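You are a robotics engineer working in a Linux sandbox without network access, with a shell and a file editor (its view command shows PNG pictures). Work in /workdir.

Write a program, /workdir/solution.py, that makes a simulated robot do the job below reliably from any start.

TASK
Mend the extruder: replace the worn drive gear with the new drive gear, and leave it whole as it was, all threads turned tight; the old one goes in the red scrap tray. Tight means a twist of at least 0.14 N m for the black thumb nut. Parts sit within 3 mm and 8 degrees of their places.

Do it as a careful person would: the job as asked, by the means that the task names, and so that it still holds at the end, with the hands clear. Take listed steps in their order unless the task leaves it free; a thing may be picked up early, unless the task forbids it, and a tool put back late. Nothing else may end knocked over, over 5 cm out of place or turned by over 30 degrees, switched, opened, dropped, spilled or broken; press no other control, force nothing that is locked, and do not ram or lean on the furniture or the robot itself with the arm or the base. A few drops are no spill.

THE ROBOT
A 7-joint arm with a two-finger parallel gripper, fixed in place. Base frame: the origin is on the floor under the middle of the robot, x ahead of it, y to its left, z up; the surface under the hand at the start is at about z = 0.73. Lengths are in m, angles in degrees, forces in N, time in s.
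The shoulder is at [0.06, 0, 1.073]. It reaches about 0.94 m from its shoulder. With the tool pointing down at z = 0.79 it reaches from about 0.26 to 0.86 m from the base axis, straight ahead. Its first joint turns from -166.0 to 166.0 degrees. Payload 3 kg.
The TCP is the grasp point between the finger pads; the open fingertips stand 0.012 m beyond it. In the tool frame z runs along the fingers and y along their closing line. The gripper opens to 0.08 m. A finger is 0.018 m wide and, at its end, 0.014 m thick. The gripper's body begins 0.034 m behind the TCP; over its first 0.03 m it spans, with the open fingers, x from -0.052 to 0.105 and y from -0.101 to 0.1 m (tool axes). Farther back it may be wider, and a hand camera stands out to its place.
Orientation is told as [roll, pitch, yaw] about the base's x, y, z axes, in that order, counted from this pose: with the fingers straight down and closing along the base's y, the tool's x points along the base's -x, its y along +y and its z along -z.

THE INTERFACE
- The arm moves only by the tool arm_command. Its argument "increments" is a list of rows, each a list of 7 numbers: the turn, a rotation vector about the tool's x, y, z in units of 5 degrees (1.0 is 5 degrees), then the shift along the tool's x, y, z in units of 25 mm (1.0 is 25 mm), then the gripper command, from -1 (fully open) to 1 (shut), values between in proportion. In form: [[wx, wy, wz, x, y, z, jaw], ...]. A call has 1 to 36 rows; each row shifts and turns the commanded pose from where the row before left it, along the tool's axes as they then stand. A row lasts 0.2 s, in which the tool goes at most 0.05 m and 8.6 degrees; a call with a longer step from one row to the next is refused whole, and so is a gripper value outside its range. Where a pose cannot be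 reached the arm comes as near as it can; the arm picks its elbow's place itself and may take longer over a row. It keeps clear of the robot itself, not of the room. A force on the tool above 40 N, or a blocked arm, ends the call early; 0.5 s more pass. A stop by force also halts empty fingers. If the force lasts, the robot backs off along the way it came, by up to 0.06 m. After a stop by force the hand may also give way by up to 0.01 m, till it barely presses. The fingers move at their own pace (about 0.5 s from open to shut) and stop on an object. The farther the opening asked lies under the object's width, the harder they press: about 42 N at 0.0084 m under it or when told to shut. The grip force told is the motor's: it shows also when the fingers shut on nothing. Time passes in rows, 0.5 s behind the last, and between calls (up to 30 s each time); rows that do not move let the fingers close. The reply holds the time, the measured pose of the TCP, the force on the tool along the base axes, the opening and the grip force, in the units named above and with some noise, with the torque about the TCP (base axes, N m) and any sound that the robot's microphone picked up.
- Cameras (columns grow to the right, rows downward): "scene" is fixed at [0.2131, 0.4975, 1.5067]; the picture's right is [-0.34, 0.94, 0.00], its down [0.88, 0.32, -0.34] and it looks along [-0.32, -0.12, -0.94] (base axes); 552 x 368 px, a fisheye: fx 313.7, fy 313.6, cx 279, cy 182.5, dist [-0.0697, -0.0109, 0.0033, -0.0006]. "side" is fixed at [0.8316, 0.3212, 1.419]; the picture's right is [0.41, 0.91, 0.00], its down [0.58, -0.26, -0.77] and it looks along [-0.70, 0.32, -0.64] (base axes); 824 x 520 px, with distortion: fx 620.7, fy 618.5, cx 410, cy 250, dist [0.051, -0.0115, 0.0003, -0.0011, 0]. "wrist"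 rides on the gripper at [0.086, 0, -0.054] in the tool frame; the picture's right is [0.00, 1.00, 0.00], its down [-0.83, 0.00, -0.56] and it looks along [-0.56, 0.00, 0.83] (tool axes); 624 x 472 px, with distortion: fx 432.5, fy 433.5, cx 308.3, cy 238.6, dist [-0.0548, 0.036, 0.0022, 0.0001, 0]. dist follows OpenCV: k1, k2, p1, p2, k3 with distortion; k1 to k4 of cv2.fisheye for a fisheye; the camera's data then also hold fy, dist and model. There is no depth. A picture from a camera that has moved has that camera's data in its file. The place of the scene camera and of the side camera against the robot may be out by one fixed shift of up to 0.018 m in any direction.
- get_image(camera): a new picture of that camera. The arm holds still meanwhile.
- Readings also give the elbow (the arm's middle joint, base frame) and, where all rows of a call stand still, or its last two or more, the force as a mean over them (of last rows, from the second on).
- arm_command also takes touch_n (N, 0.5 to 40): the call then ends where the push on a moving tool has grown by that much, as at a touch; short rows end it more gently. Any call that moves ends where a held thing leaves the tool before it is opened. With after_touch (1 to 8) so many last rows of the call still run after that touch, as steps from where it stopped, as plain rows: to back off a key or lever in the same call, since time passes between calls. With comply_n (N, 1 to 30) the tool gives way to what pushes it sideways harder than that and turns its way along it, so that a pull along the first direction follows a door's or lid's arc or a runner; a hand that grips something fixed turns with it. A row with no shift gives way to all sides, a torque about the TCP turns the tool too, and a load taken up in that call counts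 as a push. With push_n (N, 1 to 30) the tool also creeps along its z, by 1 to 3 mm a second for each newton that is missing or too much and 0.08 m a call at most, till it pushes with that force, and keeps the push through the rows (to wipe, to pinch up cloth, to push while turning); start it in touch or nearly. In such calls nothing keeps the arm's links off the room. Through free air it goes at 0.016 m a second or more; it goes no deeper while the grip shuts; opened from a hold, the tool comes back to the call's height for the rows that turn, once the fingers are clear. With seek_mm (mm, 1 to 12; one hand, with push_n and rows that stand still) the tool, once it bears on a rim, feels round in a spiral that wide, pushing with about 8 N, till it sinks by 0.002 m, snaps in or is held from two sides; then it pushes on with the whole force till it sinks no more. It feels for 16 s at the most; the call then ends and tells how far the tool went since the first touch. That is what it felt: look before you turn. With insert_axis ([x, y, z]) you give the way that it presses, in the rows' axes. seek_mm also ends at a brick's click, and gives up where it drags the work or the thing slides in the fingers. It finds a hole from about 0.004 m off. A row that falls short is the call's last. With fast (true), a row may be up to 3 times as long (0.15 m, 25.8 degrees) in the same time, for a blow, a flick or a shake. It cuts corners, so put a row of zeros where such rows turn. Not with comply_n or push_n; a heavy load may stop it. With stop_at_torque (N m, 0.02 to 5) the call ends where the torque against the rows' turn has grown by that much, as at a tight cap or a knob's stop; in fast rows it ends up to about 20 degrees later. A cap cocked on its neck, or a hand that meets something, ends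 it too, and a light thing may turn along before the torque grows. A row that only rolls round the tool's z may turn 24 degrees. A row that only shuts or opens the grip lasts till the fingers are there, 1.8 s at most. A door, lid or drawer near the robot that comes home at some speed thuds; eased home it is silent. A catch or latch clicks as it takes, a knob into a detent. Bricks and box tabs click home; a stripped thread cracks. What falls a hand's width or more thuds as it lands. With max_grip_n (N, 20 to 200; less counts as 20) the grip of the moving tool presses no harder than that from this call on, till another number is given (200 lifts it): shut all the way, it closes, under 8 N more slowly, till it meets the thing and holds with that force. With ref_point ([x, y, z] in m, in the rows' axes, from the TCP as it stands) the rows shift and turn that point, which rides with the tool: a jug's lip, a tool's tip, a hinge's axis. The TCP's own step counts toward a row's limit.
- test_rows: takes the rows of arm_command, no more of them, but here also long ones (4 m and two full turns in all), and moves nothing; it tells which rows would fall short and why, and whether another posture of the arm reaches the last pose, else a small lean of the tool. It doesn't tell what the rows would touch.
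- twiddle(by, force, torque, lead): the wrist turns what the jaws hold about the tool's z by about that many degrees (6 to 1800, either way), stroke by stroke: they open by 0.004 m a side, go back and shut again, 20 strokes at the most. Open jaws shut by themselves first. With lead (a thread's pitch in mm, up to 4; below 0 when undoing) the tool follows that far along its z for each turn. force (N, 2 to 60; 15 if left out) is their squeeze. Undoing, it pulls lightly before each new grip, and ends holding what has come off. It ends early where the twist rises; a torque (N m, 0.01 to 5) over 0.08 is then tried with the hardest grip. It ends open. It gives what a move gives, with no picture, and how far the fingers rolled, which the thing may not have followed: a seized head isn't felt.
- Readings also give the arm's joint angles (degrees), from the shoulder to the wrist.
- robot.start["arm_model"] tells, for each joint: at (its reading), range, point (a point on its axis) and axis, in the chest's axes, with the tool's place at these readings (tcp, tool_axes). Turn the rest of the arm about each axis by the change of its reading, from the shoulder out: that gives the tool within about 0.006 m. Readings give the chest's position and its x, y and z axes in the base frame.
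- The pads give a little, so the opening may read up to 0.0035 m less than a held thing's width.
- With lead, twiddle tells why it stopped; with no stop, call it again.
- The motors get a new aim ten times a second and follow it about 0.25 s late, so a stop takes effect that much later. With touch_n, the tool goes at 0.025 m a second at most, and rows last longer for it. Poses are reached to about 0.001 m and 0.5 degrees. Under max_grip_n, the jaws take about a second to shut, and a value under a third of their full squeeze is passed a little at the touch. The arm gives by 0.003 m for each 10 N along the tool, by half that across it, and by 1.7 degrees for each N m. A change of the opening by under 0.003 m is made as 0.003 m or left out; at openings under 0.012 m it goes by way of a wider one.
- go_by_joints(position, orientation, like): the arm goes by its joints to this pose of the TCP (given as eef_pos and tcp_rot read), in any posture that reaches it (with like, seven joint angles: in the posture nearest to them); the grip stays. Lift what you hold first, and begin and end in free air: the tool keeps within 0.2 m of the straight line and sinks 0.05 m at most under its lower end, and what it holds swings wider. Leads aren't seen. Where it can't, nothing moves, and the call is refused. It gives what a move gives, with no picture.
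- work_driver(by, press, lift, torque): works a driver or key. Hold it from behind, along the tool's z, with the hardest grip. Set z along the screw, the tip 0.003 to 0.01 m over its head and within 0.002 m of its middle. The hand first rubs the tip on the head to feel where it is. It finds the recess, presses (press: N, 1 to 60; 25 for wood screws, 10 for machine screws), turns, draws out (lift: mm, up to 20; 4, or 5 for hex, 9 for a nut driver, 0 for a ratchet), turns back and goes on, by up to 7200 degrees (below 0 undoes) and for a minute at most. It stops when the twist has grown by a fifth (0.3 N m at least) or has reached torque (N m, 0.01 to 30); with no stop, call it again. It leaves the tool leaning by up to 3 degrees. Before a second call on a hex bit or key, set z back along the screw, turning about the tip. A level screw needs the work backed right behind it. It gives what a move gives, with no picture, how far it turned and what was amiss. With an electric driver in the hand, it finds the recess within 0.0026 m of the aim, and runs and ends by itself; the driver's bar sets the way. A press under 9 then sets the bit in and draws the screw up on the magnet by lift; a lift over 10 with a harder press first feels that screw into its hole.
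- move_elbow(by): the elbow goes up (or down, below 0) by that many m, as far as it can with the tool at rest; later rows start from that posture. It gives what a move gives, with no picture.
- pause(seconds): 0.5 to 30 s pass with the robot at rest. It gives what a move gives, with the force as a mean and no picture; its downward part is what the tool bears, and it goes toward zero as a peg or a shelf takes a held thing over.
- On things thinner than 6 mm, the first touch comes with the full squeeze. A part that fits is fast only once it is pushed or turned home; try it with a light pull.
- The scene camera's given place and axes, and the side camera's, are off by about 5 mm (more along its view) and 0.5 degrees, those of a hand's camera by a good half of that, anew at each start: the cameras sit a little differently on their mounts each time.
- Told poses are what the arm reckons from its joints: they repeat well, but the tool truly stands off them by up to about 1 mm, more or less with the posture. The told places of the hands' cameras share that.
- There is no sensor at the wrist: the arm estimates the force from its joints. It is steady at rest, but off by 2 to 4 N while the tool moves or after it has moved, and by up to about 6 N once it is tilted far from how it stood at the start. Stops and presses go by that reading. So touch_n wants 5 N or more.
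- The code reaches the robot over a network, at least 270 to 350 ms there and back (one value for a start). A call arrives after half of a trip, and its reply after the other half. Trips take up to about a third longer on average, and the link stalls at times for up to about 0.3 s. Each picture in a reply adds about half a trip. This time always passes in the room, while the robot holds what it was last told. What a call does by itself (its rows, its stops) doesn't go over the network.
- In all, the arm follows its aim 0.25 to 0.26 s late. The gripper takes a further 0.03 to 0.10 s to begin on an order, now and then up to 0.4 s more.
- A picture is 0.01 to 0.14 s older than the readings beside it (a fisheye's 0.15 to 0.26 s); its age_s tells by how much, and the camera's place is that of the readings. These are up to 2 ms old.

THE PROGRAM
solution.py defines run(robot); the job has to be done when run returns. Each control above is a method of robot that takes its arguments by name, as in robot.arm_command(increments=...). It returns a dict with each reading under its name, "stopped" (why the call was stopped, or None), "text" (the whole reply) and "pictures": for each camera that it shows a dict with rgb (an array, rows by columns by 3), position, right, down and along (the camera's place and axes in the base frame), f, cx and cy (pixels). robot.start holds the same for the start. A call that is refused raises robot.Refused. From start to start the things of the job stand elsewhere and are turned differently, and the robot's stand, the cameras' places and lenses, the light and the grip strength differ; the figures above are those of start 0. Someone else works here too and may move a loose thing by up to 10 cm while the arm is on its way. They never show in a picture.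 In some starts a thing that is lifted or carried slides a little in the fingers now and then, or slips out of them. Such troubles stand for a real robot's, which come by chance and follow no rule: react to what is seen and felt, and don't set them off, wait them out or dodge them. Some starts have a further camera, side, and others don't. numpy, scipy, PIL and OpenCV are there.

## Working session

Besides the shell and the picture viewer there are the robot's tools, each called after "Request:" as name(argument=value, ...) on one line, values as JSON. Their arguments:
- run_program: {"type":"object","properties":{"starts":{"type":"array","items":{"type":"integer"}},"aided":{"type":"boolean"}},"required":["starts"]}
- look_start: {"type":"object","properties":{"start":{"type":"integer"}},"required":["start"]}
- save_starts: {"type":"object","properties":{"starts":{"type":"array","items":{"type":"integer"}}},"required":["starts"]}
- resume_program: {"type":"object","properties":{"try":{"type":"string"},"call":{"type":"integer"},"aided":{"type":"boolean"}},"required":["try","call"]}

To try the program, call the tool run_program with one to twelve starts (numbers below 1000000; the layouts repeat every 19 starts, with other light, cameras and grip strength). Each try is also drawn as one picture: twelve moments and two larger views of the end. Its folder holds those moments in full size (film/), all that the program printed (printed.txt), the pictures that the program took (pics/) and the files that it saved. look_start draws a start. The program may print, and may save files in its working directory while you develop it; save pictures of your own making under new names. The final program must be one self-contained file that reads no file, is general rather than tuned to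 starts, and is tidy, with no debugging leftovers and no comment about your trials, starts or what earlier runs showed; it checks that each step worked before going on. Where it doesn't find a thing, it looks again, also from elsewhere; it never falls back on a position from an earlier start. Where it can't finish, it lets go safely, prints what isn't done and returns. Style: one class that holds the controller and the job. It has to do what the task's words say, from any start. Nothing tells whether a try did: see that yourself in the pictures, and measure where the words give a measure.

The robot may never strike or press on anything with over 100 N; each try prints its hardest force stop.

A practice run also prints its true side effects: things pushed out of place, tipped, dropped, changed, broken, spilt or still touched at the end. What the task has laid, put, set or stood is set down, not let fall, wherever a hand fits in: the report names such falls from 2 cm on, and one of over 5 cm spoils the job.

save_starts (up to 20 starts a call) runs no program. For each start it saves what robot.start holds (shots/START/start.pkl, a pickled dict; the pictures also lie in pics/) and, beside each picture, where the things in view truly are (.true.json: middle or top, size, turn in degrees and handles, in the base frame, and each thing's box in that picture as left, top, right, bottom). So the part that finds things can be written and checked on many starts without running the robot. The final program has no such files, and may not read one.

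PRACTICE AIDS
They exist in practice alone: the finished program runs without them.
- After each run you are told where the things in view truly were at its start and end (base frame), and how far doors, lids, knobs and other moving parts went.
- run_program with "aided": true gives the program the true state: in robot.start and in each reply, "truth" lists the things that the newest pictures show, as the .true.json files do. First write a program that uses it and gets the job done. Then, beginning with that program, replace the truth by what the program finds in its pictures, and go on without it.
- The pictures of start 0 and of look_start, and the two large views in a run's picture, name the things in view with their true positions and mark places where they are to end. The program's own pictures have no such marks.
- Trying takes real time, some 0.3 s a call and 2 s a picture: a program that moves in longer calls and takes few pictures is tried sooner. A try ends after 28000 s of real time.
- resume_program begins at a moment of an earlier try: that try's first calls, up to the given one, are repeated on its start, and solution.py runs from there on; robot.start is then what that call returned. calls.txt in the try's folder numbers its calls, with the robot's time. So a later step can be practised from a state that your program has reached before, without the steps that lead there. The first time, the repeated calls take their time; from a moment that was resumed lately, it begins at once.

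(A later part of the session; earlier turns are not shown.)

```bash
cd /workdir && cat src/b_things.py; cat dev/h_drop.py; cat dev/h_nat.py; cat dev/devtail.py
```

```text
# ---------------------------------------------------------------- the things

STUD_X = 38.6
STUD_TOP = 0.087
FRAME = [
    block(-27.5, 27.5, -27.5, 27.5, 0, 20), block(-43, 43, -7.3, 7.3, 0, 2), block(-20.7, 20.7, -21, 21, 20, 42, 4),
    block(-47, 47, -20.3, 28, 42.3, 47.5), block(-47.2, -29.7, -12, 14, 47, 66.8), block(29.7, 47.2, -12, 14, 47, 66.8),
    block(-30, 23.5, 23, 28, 47, 56), disc(6.5, 47, 55.5, y=15.6),
    disc(2.5, 67, 86.5, -STUD_X), disc(2.5, 67, 86.5, STUD_X), disc(2.3, 47, 86.6)]
FITTINGS = [block(47, 59, 1, 11, 47, 58), block(-59, -47, 1, 11, 47, 58), block(-45, 45, -9, 9, 0, 12)]
TRAY = [block(-50, 50, 37, 40, 0, 24), block(-50, 50, -40, -37, 0, 24), block(47, 50, -37, 37, 0, 24),
        block(-50, -47, -37, 37, 0, 24), block(-47, 47, -37, 37, 0, 4)]
KNOB = [disc(11.7, 0, 10), disc(10.6, 10, 16.3), disc(2.8, 0, 0)]
NUT = [disc(4.8, 0, 4), disc(9.6, 4, 13.5), disc(2.6, 13.5, 13.5), disc(2.6, 0, 0)]
GEAR = [disc(6.8, 0, 2.3), disc(6.4, 2.3, 8.5), disc(6.8, 8.5, 18.7), disc(2.7, 18.7, 18.7), disc(2.7, 0, 0)]
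COVER = [block(-47.7, 47.7, -13, 13, 0, 9, 5)] + [disc(3, z, z, x) for x in (-STUD_X, 0, STUD_X) for z in (0, 9)]

# width: between the jaws; least: under this they have lost it; waist: the height at which they take it;
# tilts: those at which it can rest; across: the hand's yaw against the extruder's when it is put on;
# sure: the least score of a sighting.
KINDS = {
    'knob': dict(shape=KNOB, width=0.023, least=0.012, waist=0.008, tilts=(0, 90, 180), round=True, across=180, sure=0.41),
    'nut': dict(shape=NUT, width=0.019, least=0.0105, waist=0.0105, tilts=(0, 40, 90, 180), round=True, across=90, sure=0.45),
    'cover': dict(shape=COVER, width=0.0255, least=0.021, waist=0.0045, tilts=(0, 16, -16), round=False, across=180, sure=0.45),
    'gear': dict(shape=GEAR, width=0.013, least=0.009, waist=0.0135, tilts=(0, 90, 180), round=True, across=90, sure=0.45),
    'tray': dict(shape=TRAY, waist=0.012, tilts=(0,), round=False, sure=0.4),
}
COLOURS = {
    'yellow': lambda c: c.yellow > 0.25 and c.yellow_beside < 0.25,
    'black': lambda c: c.dark < 0.4 and c.yellow < 0.15,
    'white': lambda c: c.grey > 0.7 and c.bright > 1.1,
    'brass': lambda c: c.yellow > 0.12 and c.bright > 0.85,
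    'dull': lambda c: c.dark < 0.7 and (c.yellow < 0.4 or c.bright < 1.1),
    'red': lambda c: c.red > 0.5,
}


def make_thing(name, kind, colour, state, seat=(0, 0)):
    """A thing is 'on' its stud or shaft, 'loose', 'held' or 'lost'; R and t are its pose."""
    thing = SimpleNamespace(name=name, kind=kind, colour=colour, state=state, fallen=False, R=np.eye(3), t=np.zeros(3),
                            seat=np.array([seat[0], 0, seat[1]]) / 1000, **KINDS[kind])
    thing.cloud = surface(thing)
    return thing


def waist(thing):
    return thing.t + thing.waist * thing.R[:, 2]


def underside(thing):
    return thing.t[2] + (thing.cloud @ thing.R[2]).min()


def bulk(body):
    """A body along with the small fittings that its outline leaves out."""
    return SimpleNamespace(shape=body.shape + FITTINGS * (body.shape is FRAME), R=body.R, t=body.t)


def overlaps(thing, others):
    points = thing.cloud @ thing.R.T + thing.t
    return any((free_share(points, points + 1e-4 * UP, bulk(body), -0.002) < 1).mean() > 0.1 for body in others)


def tilt(thing, yaw):
    """How far a thing's axis leans along this heading."""
    axis = thing.R[:, 2]
    return np.degrees(np.arctan2(axis @ turn(yaw)[:, 0], axis[2]))


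def on_edge(R):
    return bool(abs(R[2, 1]) > 0.9)


def bearing(R):
    """The yaw of axes that are either pitched or rolled."""
    return heading(R[:, 0]) if on_edge(R) else heading(R[:, 1]) - 90


def rested(thing, R, place):
    """The thing as it would rest, turned by R, with its waist over a place on a surface."""
    return posed(thing, R, place - np.r_[thing.waist * R[:2, 2], (thing.cloud @ R[2]).min()])


def resting_turns(thing):
    """All turns in which a thing may rest; of those that look alike, the nearest to its last one."""
    last = bearing(thing.R)
    if thing.round:
        return [turn(last + yaw, lean) for lean in thing.tilts for yaw in (range(0, 360, 15) if lean % 180 else (0,))]
    stances = [(lean, 0) for lean in thing.tilts] + [(0, 90)] * (thing.kind == 'cover')
    return [turn(last + yaw, *stance) for stance in stances for yaw in range(-90, 90, 5)]

_send=Dev.send
def send(s,steps,**k):
    if not hasattr(s,'rng'): s.rng=np.random.default_rng(int(abs(s.p).sum()*1e4)+7); s.drops=0
    a=np.array(steps,float); far=distance(a[:,3:].sum(0),0)
    if s.held and far>0.015 and s.stack[-1] in ('park','mount','scrap','take_off','pick_up') and s.drops<7 and s.rng.random()<0.14:
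        n=int(s.rng.integers(1,min(len(a),30)+1)); s.drops+=1; part=s.held
        rows=np.c_[a[:n,:3]/5,a[:n,3:]/0.025,np.ones(n)]; rows[-1,6]=1-(s.width+0.008)/0.04
        rows=np.vstack([rows,[[0,0,0,0,0,0,rows[-1,6]]]*3])
        s.reading=s.robot.arm_command(increments=rows.tolist()); s.aim=s.p,s.R
        s.others(); s.dropped=(part,np.round((waist(part)-s.frame.t)@s.frame.R*1000).astype(int).tolist(),s.reading['time'])
        s.log('DROP',part.name,s.dropped[1]); s.opening=0.; _send(s,[np.zeros(6)])
        return False
    return _send(s,steps,**k)
Dev.send=send
_search=Dev.search
def search(s,th):
    try: _search(s,th)
    finally:
        d=getattr(s,'dropped',None); o=s.true_of(th)
        print('%.0f'%s.reading['time'],th.name[:6],*(['dropped',d[1]] if d and d[0] is th else ['sought']),'->',th.state,np.round((waist(th)-s.frame.t)@s.frame.R*1000).astype(int).tolist(),'tilt %.0f'%np.degrees(np.arccos(np.clip(th.R[2,2],-1,1))),
              '(true %.0f err %.0f)'%(o['tilt'],1000*distance(surface(th).mean(0),o['centre'])) if o else '(unseen)'); s.dropped=None
Dev.search=search
Dev.note=Dev.log
_search=Dev.search
def search(s,th):
    was=np.round((waist(th)-s.frame.t)@s.frame.R*1000).astype(int).tolist() if th.t.any() else ''
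    try: _search(s,th)
    finally:
        o=s.true_of(th)
        print('%.0f'%s.reading['time'],th.name[:6],'slipped' if th.fallen else 'sought',was,'->',th.state,np.round((waist(th)-s.frame.t)@s.frame.R*1000).astype(int).tolist(),'tilt %.0f'%np.degrees(np.arccos(np.clip(th.R[2,2],-1,1))),
              '(true %.0f err %.0f)'%(o['tilt'],1000*distance(surface(th).mean(0),o['centre'])) if o else '(unseen)')
Dev.search=search
Dev.note=Dev.log

# ================================================================ DEV HARNESS
import pickle, traceback, time, functools
TRUE = {'feed knob': 'feed knob', 'first thumb nut': 'black thumb nut', 'second thumb nut': 'black thumb nut', 'cover': 'extruder cover',
        'worn gear': 'worn drive gear', 'new gear': 'new drive gear', 'scrap tray': 'red scrap tray'}
LOG = open('log.txt', 'w')
def brief(x):
    if isinstance(x, SimpleNamespace):
        if hasattr(x, 'name'): return x.name
        if hasattr(x, 'yaw'): return 'pose(%s y%.0f p%.0f%s)' % (np.round(x.p, 4).tolist(), x.yaw, x.pitch, ' room %.4f' % x.room if hasattr(x, 'room') else '')
        return 'view'
    if isinstance(x, (tuple, list)): return '(' + ', '.join(map(brief, x)) + ')'
    if isinstance(x, (float, np.floating)): return '%.4f' % x
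    if isinstance(x, np.ndarray): return str(np.round(x, 3).tolist())
    return str(x)
class Proxy:
    def __init__(s, robot): s.r = robot; s.start = robot.start; s.Refused = robot.Refused; s.job = None; s.calls = 0; s.truth = robot.start.get('truth')
    def __getattr__(s, name):
        def call(**k):
            r = getattr(s.r, name)(**k); s.calls += 1; s.last = r
            if r.get('truth'): s.truth = r['truth']
            heard = [x[:110] for x in r['text'].split('\n') if 'heard' in x or 'reach' in x]
            if 'push_n' in k: s.job.log('   push', r['eef_pos'], r['ft_force'])
            if 'its limit' in (r.get('stopped') or ''): print('FORCE', r['time'], s.job.stack[-2:], [x for x in k if x != 'increments'], r['stopped'][:70])
            if heard or r.get('stopped') and ('touch_n' not in k or 'its limit' in r['stopped']): s.job.log('   ~', heard, (r.get('stopped') or '')[:150], r['eef_pos'], 'F', r['ft_force'], 'w', r['gripper_width'])
            return r
        return call
class Dev(ExtruderRepair):
    depth = 0; n = 0; stack = []
    def log(s, *a):
        print('%6.1f #%d' % (s.reading['time'], s.robot.calls), ' ' * s.depth + ' '.join(map(str, a)), file=LOG, flush=True)
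    def note(s, *a):
        s.log(*a); print('%.0f' % s.reading['time'], *a)
    def true_of(s, th):
        c = surface(th).mean(0); o = [o for o in (s.robot.truth or []) if o['name'] == TRUE[th.name] and 'centre' in o]
        return min(o, key=lambda o: distance(o['centre'], c)) if o else None
    def tell(s, th):
        cl = th.cloud; c = th.t + th.R @ ((cl.min(0) + cl.max(0)) / 2); o = s.true_of(th)
        t = '%s %s %s tilt %.0f yaw %.0f' % (th.name, th.state, np.round(c, 4).tolist(), np.degrees(np.arccos(np.clip(th.R[2, 2], -1, 1))), wrap(bearing(th.R)))
        return t + (' | true err %s tilt %s yaw %s' % (np.round((c - o['centre']) * 1000, 1).tolist(), o['tilt'], o['yaw']) if o else '')
    def picture(s):
        r = s.robot.get_image(camera='wrist'); pic = r['pictures']['wrist']; s.others()
        state = {k: v for k, v in vars(s).items() if k not in ('robot', 'reading', 'cells', 'surroundings', 'bare', 'bench')}
        state.update(bench=np.packbits(s.bench), origin=None if s.cells is None else s.cells[0, 0].copy())
        tag = '-'.join(s.stack[-3:])
        pickle.dump(dict(tag=tag, pic=pic, p=s.p, R=s.R, truth=r.get('truth'), state=state), open('v%03d_%s.pkl' % (s.n, tag), 'wb'))
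        s.log('picture', s.n); s.n += 1
        return make_view(pic, s.fix)
    def track(s, view, th):
        super().track(view, th)
        if th.state == 'lost' or s.stack[-1] in ('put', 'pick_up') and distance(th.t, s.p) < 0.08: s.log('track', s.tell(th))
    def inspect(s, th):
        super().inspect(th); s.log('seen', s.tell(th))
    def discover(s, view, th):
        super().discover(view, th)
        if th.state != 'lost': s.log('found', s.tell(th))
    def holds(s):
        h = s.held; w = s.reading['gripper_width']; r = super().holds()
        if h and not r: s.note('LOST FROM JAWS', h.name, w, s.stack[-1])
        return r
def traced(name):
    f = getattr(Dev, name)
    def g(s, *a, **k):
        s.log('>', name, *map(brief, a)); s.depth += 1; s.stack.append(name)
        try: r = f(s, *a, **k)
        finally: s.depth -= 1; s.stack.pop()
        th = [x for x in a if isinstance(x, SimpleNamespace) and hasattr(x, 'name')]
        if r is not None or name in ('search',): s.log('<', name, brief(r), s.tell(th[0]) if th and name in ('search', 'check_stud', 'grasp') else '')
        return r
    setattr(Dev, name, g)
#HOOKS
for _n in 'survey glance find_extruder feel_knob remove discard install take_off pick_up plan_grip nudge grasp park put scrap mount screw unscrew comes_free touch_down check_stud search inspect discover_on_extruder check withdraw'.split(): traced(_n)
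def run(robot):
    proxy = Proxy(robot); job = proxy.job = Dev(proxy); t0 = time.process_time()
    try: job.run()
    except Exception: print(traceback.format_exc()[-1500:])
    print('time %.0f calls %d pictures %d cpu %.0f' % (job.reading['time'], proxy.calls, job.n, time.process_time() - t0))
```

```bash
cd /workdir && grep -n -i "nudge" runs/040_start112/log.txt | head; n=$(grep -n "> nudge" runs/040_start112/log.txt | head -1 | cut -d: -f1); sed -n "$((n-22)),$((n+30))p" runs/040_start112/log.txt | cut -c1-230
```

```text
273: 679.6 #385   > nudge first thumb nut
409: 893.1 #516   > nudge first thumb nut
552:1278.4 #709   > nudge second thumb nut
 651.9 #370    track first thumb nut lost [0.3809, 0.6874, 0.739] tilt 90 yaw -170 | true err [105.9, 129.4, 2.0] tilt 0 yaw -157.0
 655.2 #372    picture 68
 655.2 #372    seen first thumb nut lost [0.3809, 0.6874, 0.739] tilt 90 yaw -170 | true err [105.9, 129.4, 2.0] tilt 0 yaw -157.0
 655.2 #372   > glance [0.16, 0.484, 0.979] 86.3374 first thumb nut
 660.6 #375    picture 69
 660.6 #375    found first thumb nut loose [0.2843, 0.6869, 0.7377] tilt 40 yaw -5 | true err [9.3, 128.9, 0.7] tilt 0 yaw -157.0
 660.6 #375   > inspect first thumb nut
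 665.4 #378    picture 70
 669.1 #380    picture 71
 669.1 #380    track first thumb nut lost [0.2843, 0.6869, 0.7377] tilt 40 yaw -5 | true err [9.3, 128.9, 0.7] tilt 0 yaw -157.0
 669.1 #380    found first thumb nut loose [0.2754, 0.5586, 0.7363] tilt 0 yaw -5 | true err [0.4, 0.6, -0.7] tilt 0 yaw -157.0
 669.1 #380    seen first thumb nut loose [0.2754, 0.5586, 0.7363] tilt 0 yaw -5 | true err [0.4, 0.6, -0.7] tilt 0 yaw -157.0
 669.1 #380  < search None first thumb nut loose [0.2754, 0.5586, 0.7363] tilt 0 yaw -5 | true err [0.4, 0.6, -0.7] tilt 0 yaw -157.0
 669.1 #380  > pick_up first thumb nut
 669.1 #380   > inspect first thumb nut
 676.5 #383    picture 72
 679.6 #385    picture 73
 679.6 #385    seen first thumb nut loose [0.2746, 0.5574, 0.7363] tilt 0 yaw -5 | true err [-0.4, -0.6, -0.7] tilt 0 yaw -157.0
 679.6 #385   > plan_grip first thumb nut
 679.6 #385   < plan_grip (None, None) 
 679.6 #385   > plan_grip second thumb nut
 679.6 #385   < plan_grip (None, None) 
 679.6 #385   > nudge first thumb nut
 690.2 #389    > touch_down 0.7535
 692.1 #390    < touch_down 0.7574 
 692.1 #391       push [0.3213, 0.5052, 0.7572] [0.0, 1.4, 6.1]
 699.5 #392  < pick_up False 
 699.5 #392  > pick_up first thumb nut
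 699.5 #392   > inspect first thumb nut
 705.0 #395    picture 74
 705.0 #395    track first thumb nut lost [0.3087, 0.5086, 0.7363] tilt 0 yaw -5 | true err [-7.3, 5.6, -0.7] tilt 0 yaw -157.0
 705.0 #395    found first thumb nut loose [0.3157, 0.5026, 0.7363] tilt 0 yaw -5 | true err [-0.3, -0.4, -0.7] tilt 0 yaw -157.0
 708.6 #397    picture 75
 708.6 #397    track second thumb nut lost [0.2721, 0.5553, 0.7377] tilt 40 yaw 33 | true err [-43.9, 52.3, 0.7] tilt 0 yaw -157.0
 708.6 #397    seen first thumb nut loose [0.3157, 0.5025, 0.7363] tilt 0 yaw -5 | true err [-0.3, -0.5, -0.7] tilt 0 yaw -157.0
 708.6 #397   > plan_grip first thumb nut
 708.6 #397   < plan_grip (pose([0.3157, 0.5025, 0.744] y85 p0 room 0.0285), 0.0325) 
 714.4 #401   picture 76
 714.4 #401   track first thumb nut loose [0.3159, 0.5025, 0.7363] tilt 0 yaw -5 | true err [-0.1, -0.5, -0.7] tilt 0 yaw -157.0
 714.4 #401   > grasp first thumb nut pose([0.3159, 0.5025, 0.744] y85 p0)
 721.3 #406   < grasp True first thumb nut held [0.3159, 0.5025, 0.7363] tilt 0 yaw -5 | true err [0.9, -0.5, -0.7] tilt 0 yaw -157.0
 723.1 #407  < pick_up True 
 723.1 #407  > mount
 724.7 #408   DROP first thumb nut [4, -192, 84]
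 728.7 #411   LOST FROM JAWS first thumb nut 0.0 mount
 728.7 #411  < mount False 
 728.7 #411  > search first thumb nut
 728.7 #411   > glance [0.315, 0.502, 0.91] 63.0501 first thumb nut
 731.7 #414    picture 77
 731.7 #414    found first thumb nut loose [0.3287, 0.5064, 0.739] tilt 90 yaw 18 | true err [-0.3, -0.6, -1.0] tilt 90 yaw -72.0
 731.7 #414   > inspect first thumb nut
 736.3 #417    picture 78
 739.6 #419    picture 79
```

```bash
cd /workdir && grep -n -i "nudge\|DROP" runs/040_start118/log.txt | head -20; n=$(grep -n "DROP cover" runs/040_start118/log.txt | tail -1 | cut -d: -f1); sed -n "$((n-2)),\$p" runs/040_start118/log.txt | grep -v "picture\|> glance" | cut -c1-230 | head -70; cat runs/040_start118/printed.txt | cut -c1-300
```

```text
21:  46.7 #28   DROP feed knob [-1, -1, 97]
48: 181.9 #105   DROP first thumb nut [-31, -3, 110]
81: 324.9 #181   DROP second thumb nut [-86, -126, 109]
98: 355.6 #202   DROP cover [49, -49, 103]
137: 427.0 #250   DROP new gear [-30, 60, 53]
165: 464.9 #278    DROP new gear [-29, 100, 71]
188: 506.3 #307   DROP new gear [-31, 103, 26]
282: 660.1 #403   > nudge cover
293: 688.2 #414   > nudge cover
332: 764.3 #449   > nudge cover
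345: 792.0 #461   > nudge cover
355: 815.7 #472   > nudge cover
368: 834.0 #482   > nudge cover
 353.3 #201  < take_off True 
 353.3 #201  > park
 355.6 #202   DROP cover [49, -49, 103]
 359.6 #205   LOST FROM JAWS cover 0.0 park
 359.6 #205  > search cover
 359.6 #205   > check_stud cover
 366.9 #211    found cover loose [0.4907, -0.4466, 0.7428] tilt 90 yaw -89 | true err [-42.3, -50.6, -58.2] tilt 0 yaw -99.0
 366.9 #211   > inspect cover
 375.2 #216    seen cover loose [0.4909, -0.4464, 0.7428] tilt 90 yaw -89 | true err [-42.1, -50.4, -58.2] tilt 0 yaw -99.0
 375.2 #216  < search None cover loose [0.4909, -0.4464, 0.7428] tilt 90 yaw -89 | true err [-42.1, -50.4, -58.2] tilt 0 yaw -99.0
 375.2 #216 > discard worn gear
 375.2 #216  > take_off worn gear
 381.6 #219   > grasp worn gear pose([0.5333, -0.3953, 0.7943] y-9 p0)
 386.2 #222   < grasp True worn gear held [0.5333, -0.3953, 0.7862] tilt 0 yaw -99
 389.6 #223  < take_off True 
 389.6 #223  > scrap
 394.9 #229   > put pose([0.432, -0.402, 0.7518] y-9 p0 room 0.0089) 0 0
 396.6 #230    > touch_down 0.7488
 399.1 #231    < touch_down 0.7521 
 402.1 #234    track scrap tray loose [0.4309, -0.4015, 0.7418] tilt 0 yaw -110 | true err [-1.1, 1.5, -0.2] tilt 0 yaw -110.0
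 402.1 #234    track worn gear loose [0.4324, -0.4025, 0.7432] tilt 0 yaw -99
 402.1 #234 > install new gear
 402.1 #234  > pick_up new gear
 402.1 #234   > inspect new gear
 412.0 #240    seen new gear loose [0.5906, -0.374, 0.7392] tilt 0 yaw -99 | true err [0.6, -0.0, 0.2] tilt 0 yaw -28.0
 412.0 #240   > plan_grip new gear
 412.0 #240   < plan_grip (pose([0.5904, -0.374, 0.7473] y-9 p10 room 0.0073), 0.0264) 
 418.0 #244   track new gear loose [0.5906, -0.374, 0.7392] tilt 0 yaw -99 | true err [0.6, -0.0, 0.2] tilt 0 yaw -28.0
 418.0 #244   > grasp new gear pose([0.5904, -0.374, 0.7473] y-9 p10)
 424.8 #249   < grasp True new gear held [0.5906, -0.374, 0.7392] tilt 0 yaw -99 | true err [0.6, -0.0, 0.2] tilt 0 yaw -28.0
 427.0 #250   DROP new gear [-30, 60, 53]
 430.4 #253   LOST FROM JAWS new gear 0.0 pick_up
 430.4 #253  < pick_up False 
 430.4 #253  > search new gear
 430.4 #253   > check_stud new gear
 436.3 #259    found new gear loose [0.616, -0.379, 0.7362] tilt 90 yaw -11 | true err [26.0, -5.0, -2.8] tilt 0 yaw -28.0
 436.3 #259   > inspect new gear
 443.4 #264    seen new gear loose [0.6159, -0.3791, 0.7362] tilt 90 yaw -11 | true err [25.9, -5.1, -2.8] tilt 0 yaw -28.0
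 443.4 #264  < search None new gear loose [0.6159, -0.3791, 0.7362] tilt 90 yaw -11 | true err [25.9, -5.1, -2.8] tilt 0 yaw -28.0
 443.4 #264  > pick_up new gear
 443.4 #264   > inspect new gear
 449.9 #268    seen new gear loose [0.6161, -0.3788, 0.7362] tilt 90 yaw -12 | true err [26.1, -4.8, -2.8] tilt 0 yaw -28.0
 449.9 #268   > plan_grip new gear
 449.9 #268   < plan_grip (pose([0.6194, -0.3796, 0.7458] y-12 p20 room 0.0013), 0.0201) 
 455.5 #272   track new gear loose [0.6159, -0.3787, 0.7362] tilt 90 yaw -11 | true err [25.9, -4.7, -2.8] tilt 0 yaw -28.0
 455.5 #272   > grasp new gear pose([0.6192, -0.3794, 0.7458] y-11 p20)
 461.4 #276   < grasp True new gear held [0.6159, -0.3787, 0.7362] tilt 90 yaw -11 | true err [25.9, -4.7, -2.8] tilt 0 yaw -28.0
 463.1 #277  < pick_up True 
 463.1 #277  > mount
 463.1 #277   > park
 464.9 #278    DROP new gear [-29, 100, 71]
 468.7 #281    LOST FROM JAWS new gear 0.0 park
 468.7 #281  < mount False 
 468.7 #281  > search new gear
 471.9 #284    found new gear loose [0.6332, -0.3815, 0.7362] tilt 90 yaw -12 | true err [43.2, -7.5, -2.8] tilt 0 yaw -28.0
 471.9 #284   > inspect new gear
 480.4 #290    seen new gear loose [0.633, -0.3818, 0.7362] tilt 90 yaw -11 | true err [43.0, -7.8, -2.8] tilt 0 yaw -28.0
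 480.4 #290  < search None new gear loose [0.633, -0.3818, 0.7362] tilt 90 yaw -11 | true err [43.0, -7.8, -2.8] tilt 0 yaw -28.0
 480.4 #290  > pick_up new gear
 480.4 #290   > inspect new gear
 489.5 #296    seen new gear loose [0.633, -0.3822, 0.7362] tilt 90 yaw -12 | true err [43.0, -8.2, -2.8] tilt 0 yaw -28.0
 489.5 #296   > plan_grip new gear
 489.5 #296   < plan_grip (pose([0.6366, -0.382, 0.7448] y3 p10 room -0.0005), 0.0230) 
 496.3 #300   track new gear loose [0.633, -0.3816, 0.7362] tilt 90 yaw -11 | true err [43.0, -7.6, -2.8] tilt 0 yaw -28.0
 496.3 #300   > grasp new gear pose([0.6366, -0.3813, 0.7448] y4 p10)
 504.5 #306   < grasp True new gear held [0.633, -0.3816, 0.7362] tilt 90 yaw -11 | true err [43.0, -7.6, -2.8] tilt 0 yaw -28.0
 506.3 #307   DROP new gear [-31, 103, 26]
 510.1 #310   LOST FROM JAWS new gear 0.0 pick_up
 510.1 #310  < pick_up False 
 510.1 #310  > search new gear
192 first  dropped [-31, -3, 110] -> on [-39, 0, 91] tilt 0 (true 0 err 1)
339 second dropped [-86, -126, 109] -> loose [-63, -150, 3] tilt 180 (true 0 err 205)
375 cover dropped [49, -49, 103] -> loose [57, -34, 13] tilt 90 (true 0 err 88)
443 new ge dropped [-30, 60, 53] -> loose [-29, 83, 6] tilt 90 (true 0 err 25)
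480 new ge dropped [-29, 100, 71] -> loose [-29, 100, 6] tilt 90 (true 0 err 42)
538 new ge dropped [-31, 103, 26] -> loose [-130, 125, 6] tilt 90 (true 0 err 121)
757 cover sought -> loose [63, -37, 13] tilt 90 (true 0 err 93)
Stopped, as the hand cannot get at the cover. Not done: put on the cover; put on the first thumb nut; put on the second thumb nut; put on the feed knob; check the work.
time 842 calls 485 pictures 81 cpu 44
```

```bash
cd /workdir && sed -n "400,425p" runs/040_start112/log.txt | cut -c1-250; echo; sed -n "545,562p" runs/040_start112/log.txt | cut -c1-250; echo; sed -n '275,$p' runs/040_start118/log.txt | grep -v "> glance" | cut -c1-200 | head -100
```

```text
 890.7 #513  > pick_up first thumb nut
 890.7 #513   > inspect first thumb nut
 893.1 #515    picture 102
 893.1 #516    picture 103
 893.1 #516    seen first thumb nut loose [0.2868, 0.5364, 0.7363] tilt 0 yaw -4 | true err [-0.2, -0.6, -0.7] tilt 0 yaw 46.0
 893.1 #516   > plan_grip first thumb nut
 893.1 #516   < plan_grip (None, None) 
 893.1 #516   > plan_grip second thumb nut
 893.1 #516   < plan_grip (None, None) 
 893.1 #516   > nudge first thumb nut
 907.0 #520    > touch_down 0.7535
 910.4 #522    < touch_down 0.7575 
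 910.4 #523       push [0.2755, 0.5752, 0.7436] [-2.5, -1.3, 0.7]
 910.4 #523       ~ [] stopped in row 13: the force on the tool passed its limit at 50 N (the readings are from after the stop); the commanded pose is now the measured one [0.2755, 0.5752, 0.7436] F [-2.5, -1.3, 0.7] w 0.0
 915.7 #524  < pick_up False 
 915.7 #524  > pick_up first thumb nut
 915.7 #524   > inspect first thumb nut
 918.5 #527    picture 104
 918.5 #527    track first thumb nut lost [0.2702, 0.5936, 0.7363] tilt 0 yaw -4 | true err [-16.8, 52.6, -2.7] tilt 39 yaw 42.0
 918.5 #527    track second thumb nut lost [0.2887, 0.5318, 0.7377] tilt 40 yaw 109 | true err [1.7, -9.2, -1.3] tilt 39 yaw 42.0
 918.5 #527    found first thumb nut loose [0.2863, 0.541, 0.7377] tilt 40 yaw 100 | true err [-0.7, -0.0, -1.3] tilt 39 yaw 42.0
 921.9 #529    picture 105
 921.9 #529    seen first thumb nut loose [0.2865, 0.5409, 0.7377] tilt 40 yaw 100 | true err [-0.5, -0.1, -1.3] tilt 39 yaw 42.0
 921.9 #529   > plan_grip first thumb nut
 921.9 #529   < plan_grip (pose([0.2861, 0.5433, 0.7445] y100 p0 room 0.0192), 0.0325) 
 928.0 #533   picture 106

1278.4 #707  > pick_up second thumb nut
1278.4 #707   > inspect second thumb nut
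1278.4 #708    picture 147
1278.4 #709    picture 148
1278.4 #709    seen second thumb nut loose [-0.3187, 0.8238, 0.739] tilt 90 yaw -147 | true err [-602.7, 126.8, -74.0] tilt 0 yaw 87.0
1278.4 #709   > plan_grip second thumb nut
1278.4 #709   < plan_grip (None, None) 
1278.4 #709   > nudge second thumb nut
1278.4 #709 > withdraw

 653.8 #398  > pick_up cover
 653.8 #398   > inspect cover
 657.0 #401    picture 59
 660.1 #403    picture 60
 660.1 #403    seen cover loose [0.491, -0.4464, 0.7428] tilt 90 yaw -89 | true err [-42.0, -50.4, -58.2] tilt 0 yaw -99.0
 660.1 #403   > plan_grip cover
 660.1 #403   < plan_grip (None, None) 
 660.1 #403   > nudge cover
 676.6 #409  < pick_up False 
 676.6 #409  > pick_up cover
 676.6 #409   > inspect cover
 683.0 #412    picture 61
 683.0 #412    track cover lost [0.4698, -0.4468, 0.7428] tilt 90 yaw -89 | true err [-63.2, -50.8, -58.2] tilt 0 yaw -99.0
 683.0 #412    found cover loose [0.4692, -0.4477, 0.7428] tilt 90 yaw -96 | true err [-63.8, -51.7, -58.2] tilt 0 yaw -99.0
 688.2 #414    picture 62
 688.2 #414    seen cover loose [0.4692, -0.4477, 0.7428] tilt 90 yaw -96 | true err [-63.8, -51.7, -58.2] tilt 0 yaw -99.0
 688.2 #414   > plan_grip cover
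 688.2 #414   < plan_grip (None, None) 
 688.2 #414   > nudge cover
 704.6 #419  < pick_up False 
 704.6 #419  > pick_up cover
 704.6 #419   > inspect cover
 709.9 #421    picture 63
 709.9 #421    track cover lost [0.4903, -0.45, 0.7428] tilt 90 yaw -96 | true err [-42.7, -54.0, -58.2] tilt 0 yaw -99.0
 713.9 #423    picture 64
 713.9 #423    seen cover lost [0.4903, -0.45, 0.7428] tilt 90 yaw -96 | true err [-42.7, -54.0, -58.2] tilt 0 yaw -99.0
 713.9 #423  < pick_up False 
 713.9 #423  > search cover
 713.9 #423   > check_stud cover
 720.0 #426    picture 65
 723.7 #429    picture 66
 728.7 #432    picture 67
 734.8 #435    picture 68
 734.8 #435    track scrap tray lost [0.4309, -0.4015, 0.7418] tilt 0 yaw -110 | true err [-1.1, 1.5, -0.2] tilt 0 yaw -110.0
 734.8 #435    track worn gear lost [0.4308, -0.4028, 0.7432] tilt 0 yaw -99
 734.8 #435    found scrap tray loose [0.4525, -0.4086, 0.7418] tilt 0 yaw -106 | true err [20.5, -5.6, -0.2] tilt 0 yaw -110.0
 734.8 #435    found worn gear loose [0.4551, -0.4085, 0.7432] tilt 0 yaw -99
 742.2 #437    picture 69
 747.5 #440    picture 70
 747.5 #440    found cover loose [0.4865, -0.4505, 0.7428] tilt 90 yaw -104 | true err [-46.5, -54.5, -58.2] tilt 0 yaw -99.0
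 747.5 #440   > inspect cover
 753.9 #443    picture 71
 757.1 #445    picture 72
 757.1 #445    seen cover loose [0.487, -0.4514, 0.7428] tilt 90 yaw -104 | true err [-46.0, -55.4, -58.2] tilt 0 yaw -99.0
 757.1 #445  < search None cover loose [0.487, -0.4514, 0.7428] tilt 90 yaw -104 | true err [-46.0, -55.4, -58.2] tilt 0 yaw -99.0
 757.1 #445  > pick_up cover
 757.1 #445   > inspect cover
 761.1 #447    picture 73
 764.3 #449    picture 74
 764.3 #449    seen cover loose [0.4872, -0.4513, 0.7428] tilt 90 yaw -104 | true err [-45.8, -55.3, -58.2] tilt 0 yaw -99.0
 764.3 #449   > plan_grip cover
 764.3 #449   < plan_grip (None, None) 
 764.3 #449   > nudge cover
 783.1 #456  < pick_up False 
 783.1 #456  > pick_up cover
 783.1 #456   > inspect cover
 788.9 #459    picture 75
 792.0 #461    picture 76
 792.0 #461    track scrap tray lost [0.4509, -0.4084, 0.7418] tilt 0 yaw -106 | true err [18.9, -5.4, -0.2] tilt 0 yaw -110.0
 792.0 #461    track worn gear lost [0.4543, -0.4084, 0.7432] tilt 0 yaw -99
 792.0 #461    found scrap tray loose [0.453, -0.4237, 0.7418] tilt 0 yaw -89 | true err [21.0, -20.7, -0.2] tilt 0 yaw -110.0
 792.0 #461    found worn gear loose [0.4568, -0.4188, 0.7432] tilt 0 yaw -99
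 792.0 #461    seen cover loose [0.4973, -0.4524, 0.7428] tilt 90 yaw -89 | true err [-35.7, -56.4, -58.2] tilt 0 yaw -99.0
 792.0 #461   > plan_grip cover
 792.0 #461   < plan_grip (None, None) 
 792.0 #461   > nudge cover
 807.9 #467  < pick_up False 
 807.9 #467  > pick_up cover
 807.9 #467   > inspect cover
 812.5 #470    picture 77
 812.5 #470    track cover lost [0.4761, -0.4527, 0.7428] tilt 90 yaw -89 | true err [-56.9, -56.7, -58.2] tilt 0 yaw -99.0
 815.7 #472    picture 78
 815.7 #472    seen cover loose [0.4944, -0.452, 0.7428] tilt 90 yaw -90 | true err [-38.6, -56.0, -58.2] tilt 0 yaw -99.0
 815.7 #472   > plan_grip cover
 815.7 #472   < plan_grip (None, None) 
 815.7 #472   > nudge cover
 827.9 #477  < pick_up False 
 827.9 #477  > pick_up cover
 827.9 #477   > inspect cover
 830.9 #480    picture 79
 834.0 #482    picture 80
 834.0 #482    track scrap tray lost [0.4505, -0.4214, 0.7418] tilt 0 yaw -89 | true err [18.5, -18.4, -0.2] tilt 0 yaw -110.0
 834.0 #482    track worn gear lost [0.4547, -0.4192, 0.7432] tilt 0 yaw -99
 834.0 #482    found scrap tray loose [0.4528, -0.4369, 0.7418] tilt 0 yaw -70 | true err [20.8, -33.9, -0.2] tilt 0 yaw -110.0
 834.0 #482    found worn gear loose [0.4559, -0.4319, 0.7432] tilt 0 yaw -99
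 834.0 #482    seen cover loose [0.5093, -0.4513, 0.7428] tilt 90 yaw -68 | true err [-23.7, -55.3, -58.2] tilt 0 yaw -99.0
 834.0 #482   > plan_grip cover
 834.0 #482   < plan_grip (None, None) 
 834.0 #482   > nudge cover
 834.0 #482 > withdraw
```

```bash
cd /workdir && for r in runs/03[4-9]_* runs/040_*; do if grep -q "> nudge" $r/log.txt 2>/dev/null; then echo "== $r"; grep -B4 -A14 "> nudge" $r/log.txt | grep "seen\|nudge\|push \|~" | cut -c1-150 | head -12; fi; done; sed -n 1,238p src/c_vision.py | sed -n '150,238p'
```

```text
== runs/038_start100
 383.1 #41    seen cover loose [0.1136, 0.646, 0.743] tilt 90 yaw -15 | true err [0.6, 0.0, 0.0] tilt 90 yaw -15.0
 383.1 #41   > nudge cover
 409.3 #52    seen cover loose [0.1096, 0.6308, 0.7345] tilt 0 yaw -15 | true err [0.6, -0.2, 0.5] tilt 0 yaw -15.0
 409.3 #52   > nudge cover
 418.1 #58       push [0.1306, 0.6437, 0.7515] [-2.5, -2.4, 6.2]
 429.7 #64    seen cover loose [0.1285, 0.6424, 0.7345] tilt 0 yaw -14 | true err [0.5, 0.4, 0.5] tilt 0 yaw -15.0
 429.7 #64   > nudge cover
 438.9 #70       push [0.1054, 0.6505, 0.7513] [1.1, 1.2, 6.8]
 450.2 #76    seen cover loose [0.1064, 0.6506, 0.7345] tilt 0 yaw -15 | true err [0.4, -0.4, 0.5] tilt 0 yaw -15.0
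 450.2 #76   > nudge cover
 459.4 #82       push [0.1286, 0.6396, 0.7513] [-1.6, 0.8, 7.2]
 470.4 #88    seen cover loose [0.1281, 0.6416, 0.7345] tilt 0 yaw -14 | true err [0.1, -0.4, 0.5] tilt 0 yaw -14.0
== runs/040_start111
 842.2 #472    seen second thumb nut loose [0.5598, -0.0871, 0.7379] tilt 40 yaw -145 | true err [-0.2, -0.1, -1.1] tilt 39 yaw 137.0
 842.2 #472   > nudge second thumb nut
 856.3 #478       push [0.5705, -0.0185, 0.7477] [-2.1, 0.0, 2.6]
 871.9 #485    seen second thumb nut loose [0.5693, -0.079, 0.7379] tilt 40 yaw 128 | true err [0.3, 1.0, -1.1] tilt 39 yaw 139.0
== runs/040_start112
 679.6 #385   > nudge first thumb nut
 692.1 #391       push [0.3213, 0.5052, 0.7572] [0.0, 1.4, 6.1]
 708.6 #397    seen first thumb nut loose [0.3157, 0.5025, 0.7363] tilt 0 yaw -5 | true err [-0.3, -0.5, -0.7] tilt 0 yaw -157.0
 893.1 #516   > nudge first thumb nut
 910.4 #523       push [0.2755, 0.5752, 0.7436] [-2.5, -1.3, 0.7]
 910.4 #523       ~ [] stopped in row 13: the force on the tool passed its limit at 50 N (the readings are from after the stop); the commanded pose is
 921.9 #529    seen first thumb nut loose [0.2865, 0.5409, 0.7377] tilt 40 yaw 100 | true err [-0.5, -0.1, -1.3] tilt 39 yaw 42.0
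1278.4 #709    seen second thumb nut loose [-0.3187, 0.8238, 0.739] tilt 90 yaw -147 | true err [-602.7, 126.8, -74.0] tilt 0 yaw 87.0
1278.4 #709   > nudge second thumb nut
== runs/040_start118
 660.1 #403    seen cover loose [0.491, -0.4464, 0.7428] tilt 90 yaw -89 | true err [-42.0, -50.4, -58.2] tilt 0 yaw -99.0
 660.1 #403   > nudge cover
 688.2 #414    seen cover loose [0.4692, -0.4477, 0.7428] tilt 90 yaw -96 | true err [-63.8, -51.7, -58.2] tilt 0 yaw -99.0
 688.2 #414   > nudge cover
 713.9 #423    seen cover lost [0.4903, -0.45, 0.7428] tilt 90 yaw -96 | true err [-42.7, -54.0, -58.2] tilt 0 yaw -99.0
 764.3 #449    seen cover loose [0.4872, -0.4513, 0.7428] tilt 90 yaw -104 | true err [-45.8, -55.3, -58.2] tilt 0 yaw -99.0
 764.3 #449   > nudge cover
 792.0 #461    seen cover loose [0.4973, -0.4524, 0.7428] tilt 90 yaw -89 | true err [-35.7, -56.4, -58.2] tilt 0 yaw -99.0
 792.0 #461   > nudge cover
 815.7 #472    seen cover loose [0.4944, -0.452, 0.7428] tilt 90 yaw -90 | true err [-38.6, -56.0, -58.2] tilt 0 yaw -99.0
 815.7 #472   > nudge cover
 834.0 #482    seen cover loose [0.5093, -0.4513, 0.7428] tilt 90 yaw -68 | true err [-23.7, -55.3, -58.2] tilt 0 yaw -99.0


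def hues(rgb):
    r, g, b = np.moveaxis(rgb, -1, 0)
    return dict(yellow=(g > 0.6 * r) & (r > 0.85 * g) & (b + 6 < 0.66 * g),
                red=(r > 1.35 * g + 10) & (r > 1.35 * b + 10) & (g < 1.25 * b + 14),
                grey=np.ptp(rgb, axis=-1) < 0.36 * rgb.max(-1) + 8)


def busy(view, contrast=0.022):
    return np.sqrt(view.tensor[..., 0] + view.tensor[..., 2]) > contrast


def bare(view):
    """The pixels of the largest plain grey patch."""
    labels, _ = ndimage.label(ndimage.binary_opening(hues(view.soft)['grey'] & ~busy(view), iterations=2))
    return labels == 1 + np.bincount(labels.ravel(), minlength=2)[1:].argmax()


def silhouette(view, bodies, grow=0):
    mask = np.zeros(view.soft.shape[:2], np.uint8)
    for body in bodies:
        for solid in body.shape:
            corners = np.vstack([np.insert(solid.corners, 2, z, axis=1) for z in (solid.low, solid.high)])
            pixels = np.round(project(view, corners @ body.R.T + body.t)).astype(np.int32)
            cv2.fillConvexPoly(mask, cv2.convexHull(pixels), 1)
    return cv2.morphologyEx(mask, cv2.MORPH_DILATE if grow > 0 else cv2.MORPH_ERODE, np.ones((3, 3)), iterations=abs(grow)) > 0


def colours(view, thing, others):
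    """The share of each hue on a thing, and how bright its dark and light parts are against the ground."""
    inner = silhouette(view, [thing], -1)
    pixels = np.argwhere(inner)[::1 + inner.sum() // 400]
    points = unproject(view, pixels[:, ::-1], underside(thing) + 0.008)
    inside = view.soft[tuple(pixels[unhidden(view, points, others)].T)]
    around = view.soft[silhouette(view, [thing], 10) & ~silhouette(view, [thing], 4)]
    if len(inside) < 20 or len(around) < 20:
        return None
    dark, bright = np.percentile(inside.max(1), [15, 85]) / (np.median(around.max(1)) + 1)
    return SimpleNamespace(dark=dark, bright=bright, yellow_beside=hues(around)['yellow'].mean(),
                           **{hue: mask.mean() for hue, mask in hues(inside).items()})


def coloured(views, thing, others):
    """Whether a thing has its own colour in any view that shows it."""
    looks = (colours(view, thing, others) for view in views if edges(view, [thing], others).share > 0.4)
    return any(look and COLOURS[thing.colour](look) for look in looks)


def fit(views, thing, others, freedom, reach):
    """Fits a thing to views and tells how well it matches in outline, if it does so in colour."""
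    return refine(views, [thing], others, freedom, reach) * coloured(views, thing, others)


def identify(views, thing, others, place, reach):
    """The likeliest of all ways in which a thing may rest near a place: its score and the posed thing."""
    guesses = []
    for R in resting_turns(thing):
        guess = rested(thing, R, place)
        found = edges(views[0], [guess], others)
        if found.share > 0.4:
            shift, score = match(views[0], found, reach)
            middle = waist(guess)
            guess.t += unproject(views[0], project(views[0], middle) + shift, middle[2]) - middle
            guesses.append((score, guess))
    best, tried = (0., 0., thing), []
    for _, guess in sorted(guesses, key=lambda pair: -pair[0]):
        alike = [R for R in tried if abs(R[2, 2] - guess.R[2, 2]) < 0.01]
        if len(alike) < 4 and not any(thing.round and R[:, 2] @ guess.R[:, 2] > 0.9 for R in alike):
            tried.append(guess.R)
            score = fit(views, guess, others, sliding(guess), 3 if len(views) == 1 else 8)
            seen = [edges(view, [guess], others) for view in views]
            as_before = guess.R[:, 2] @ thing.R[:, 2] > 0.9
            evidence = (score - CHANCE) * sum(len(found.points) for found in seen) * (1 + 0.08 * as_before)
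            if evidence > best[0] and not overlaps(guess, others):
                best = evidence, score - 0.15 * (1 - max(found.share for found in seen)), guess
    return best[1:]


def sliding(thing):
    """The freedom of a thing on a level surface."""
    return 0.02, 0.02, 0, 0, 0, 0 if thing.round and abs(thing.R[2, 2]) > 0.99 else 0.2


def blobs(mask, least):
    """The middle, the half size and the area (px) of each patch of a mask."""
    stats = cv2.connectedComponentsWithStats(mask.astype(np.uint8))[2][1:]
    return [(s[:2] + s[2:4] / 2, s[2:4].max() / 2, s[4]) for s in stats if s[4] >= least]
```

```bash
cd /workdir && cp -r src dev/src_040 && sed -n 1,60p src/a_geometry.py && cat dev/ed.py dev/h_resume.py
```

```text
"""Replaces the extruder's worn drive gear, guided by the wrist camera and by touch.

Things are modelled as sets of convex solids and found by fitting their edges to pictures.
Shapes are written in mm; all else is in m and degrees. The extruder's own frame has x along
the cover, y towards the idler and z up from the bench.
"""
from functools import partial
from types import SimpleNamespace

import cv2
import numpy as np
from scipy import ndimage
from scipy.spatial import KDTree
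from scipy.spatial.transform import Rotation

UP = np.array([0., 0., 1.])
DOWN = np.diag([-1., 1., -1.])


# ---------------------------------------------------------------- geometry

def turn(yaw, pitch=0., roll=0.):
    return Rotation.from_euler('xyz', [roll, pitch, yaw], degrees=True).as_matrix()


def wrap(angle):
    return (angle + 180.) % 360. - 180.


def heading(vector):
    return np.degrees(np.arctan2(vector[1], vector[0]))


def distance(a, b):
    return np.linalg.norm(np.subtract(a, b), axis=-1)


def prism(corners, low, high):
    """A convex solid on anticlockwise corners; one without height is a line on a face."""
    corners, low, high = np.array(corners, float) / 1000, low / 1000, high / 1000
    sides = np.roll(corners, -1, 0) - corners
    lengths = np.linalg.norm(sides, axis=1)
    along = sides / lengths[:, None]
    normals = np.c_[along[:, 1], -along[:, 0], 0 * lengths]
    return SimpleNamespace(
        corners=corners, along=along, marks=np.r_[0, np.cumsum(lengths)], low=low, high=high,
        normals=np.vstack([normals, UP, -UP]), limits=np.r_[(normals[:, :2] * corners).sum(1), high, -low],
        sharp=(along * np.roll(along, 1, 0)).sum(1) < 0.6)


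def block(x0, x1, y0, y1, low, high, radius=0):
    hubs = [(x1 - radius, y1 - radius), (x0 + radius, y1 - radius), (x0 + radius, y0 + radius), (x1 - radius, y0 + radius)]
    arc = np.arange(0, 91, 30) if radius else np.zeros(1)
    return prism([(x + radius * np.cos(a), y + radius * np.sin(a))
                  for i, (x, y) in enumerate(hubs) for a in np.radians(90 * i + arc)], low, high)


def disc(radius, low, high, x=0, y=0):
    a = np.linspace(0, 2 * np.pi, 32 if radius > 4 else 16, endpoint=False)
    return prism(np.c_[x + radius * np.cos(a), y + radius * np.sin(a)], low, high)
def edit(path, *pairs):
    s=open('/workdir/'+path).read()
    for a,b in zip(pairs[::2],pairs[1::2]):
        assert s.count(a)==1,(s.count(a),a)
        s=s.replace(a,b)
    open('/workdir/'+path,'w').write(s)
def method(name,text,path='src/d_job.py'):
    import re
    s=open('/workdir/'+path).read()
    m=re.search(r'^( *)def %s\(.*\n(?:\1 .*\n|\n(?=\1 ))*'%name,s,re.M); assert m,name
    open('/workdir/'+path,'w').write(s[:m.start()]+text.strip('\n')+('\n' if text.strip() else '')+s[m.end()+(not text.strip()):])
# resume from a saved picture's state: dev/resume.txt holds the pkl and the first step
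def _init(s,robot):
    f,s.first=open('/workdir/dev/resume.txt').read().split(); d=pickle.load(open(f,'rb')); st=dict(d['state'])
    bench=np.unpackbits(st.pop('bench'))[:CELLS*CELLS].reshape(CELLS,CELLS)>0; o=st.pop('origin')
    for k in ('depth','stack','n','first'): st.pop(k,None)
    vars(s).update(st); s.bench=bench; s.bare=bench.copy(); s.robot=robot; s.reading=robot.start; s.aim=s.p,s.R; s.frame.shape=FRAME
    for th in s.things: vars(th).update(KINDS[th.kind])
    s.cells=o+np.stack(np.meshgrid(np.arange(CELLS)*CELL,np.arange(CELLS)*CELL,[0],indexing='ij'),-1)[:,:,0]
Dev.__init__=_init
def _run(s):
    for step in s.first.split(','):
        verb,name=step.split(':'); getattr(s,verb)(eval('s.'+name)); print(step,'done')
    s.withdraw()
Dev.run=_run
```

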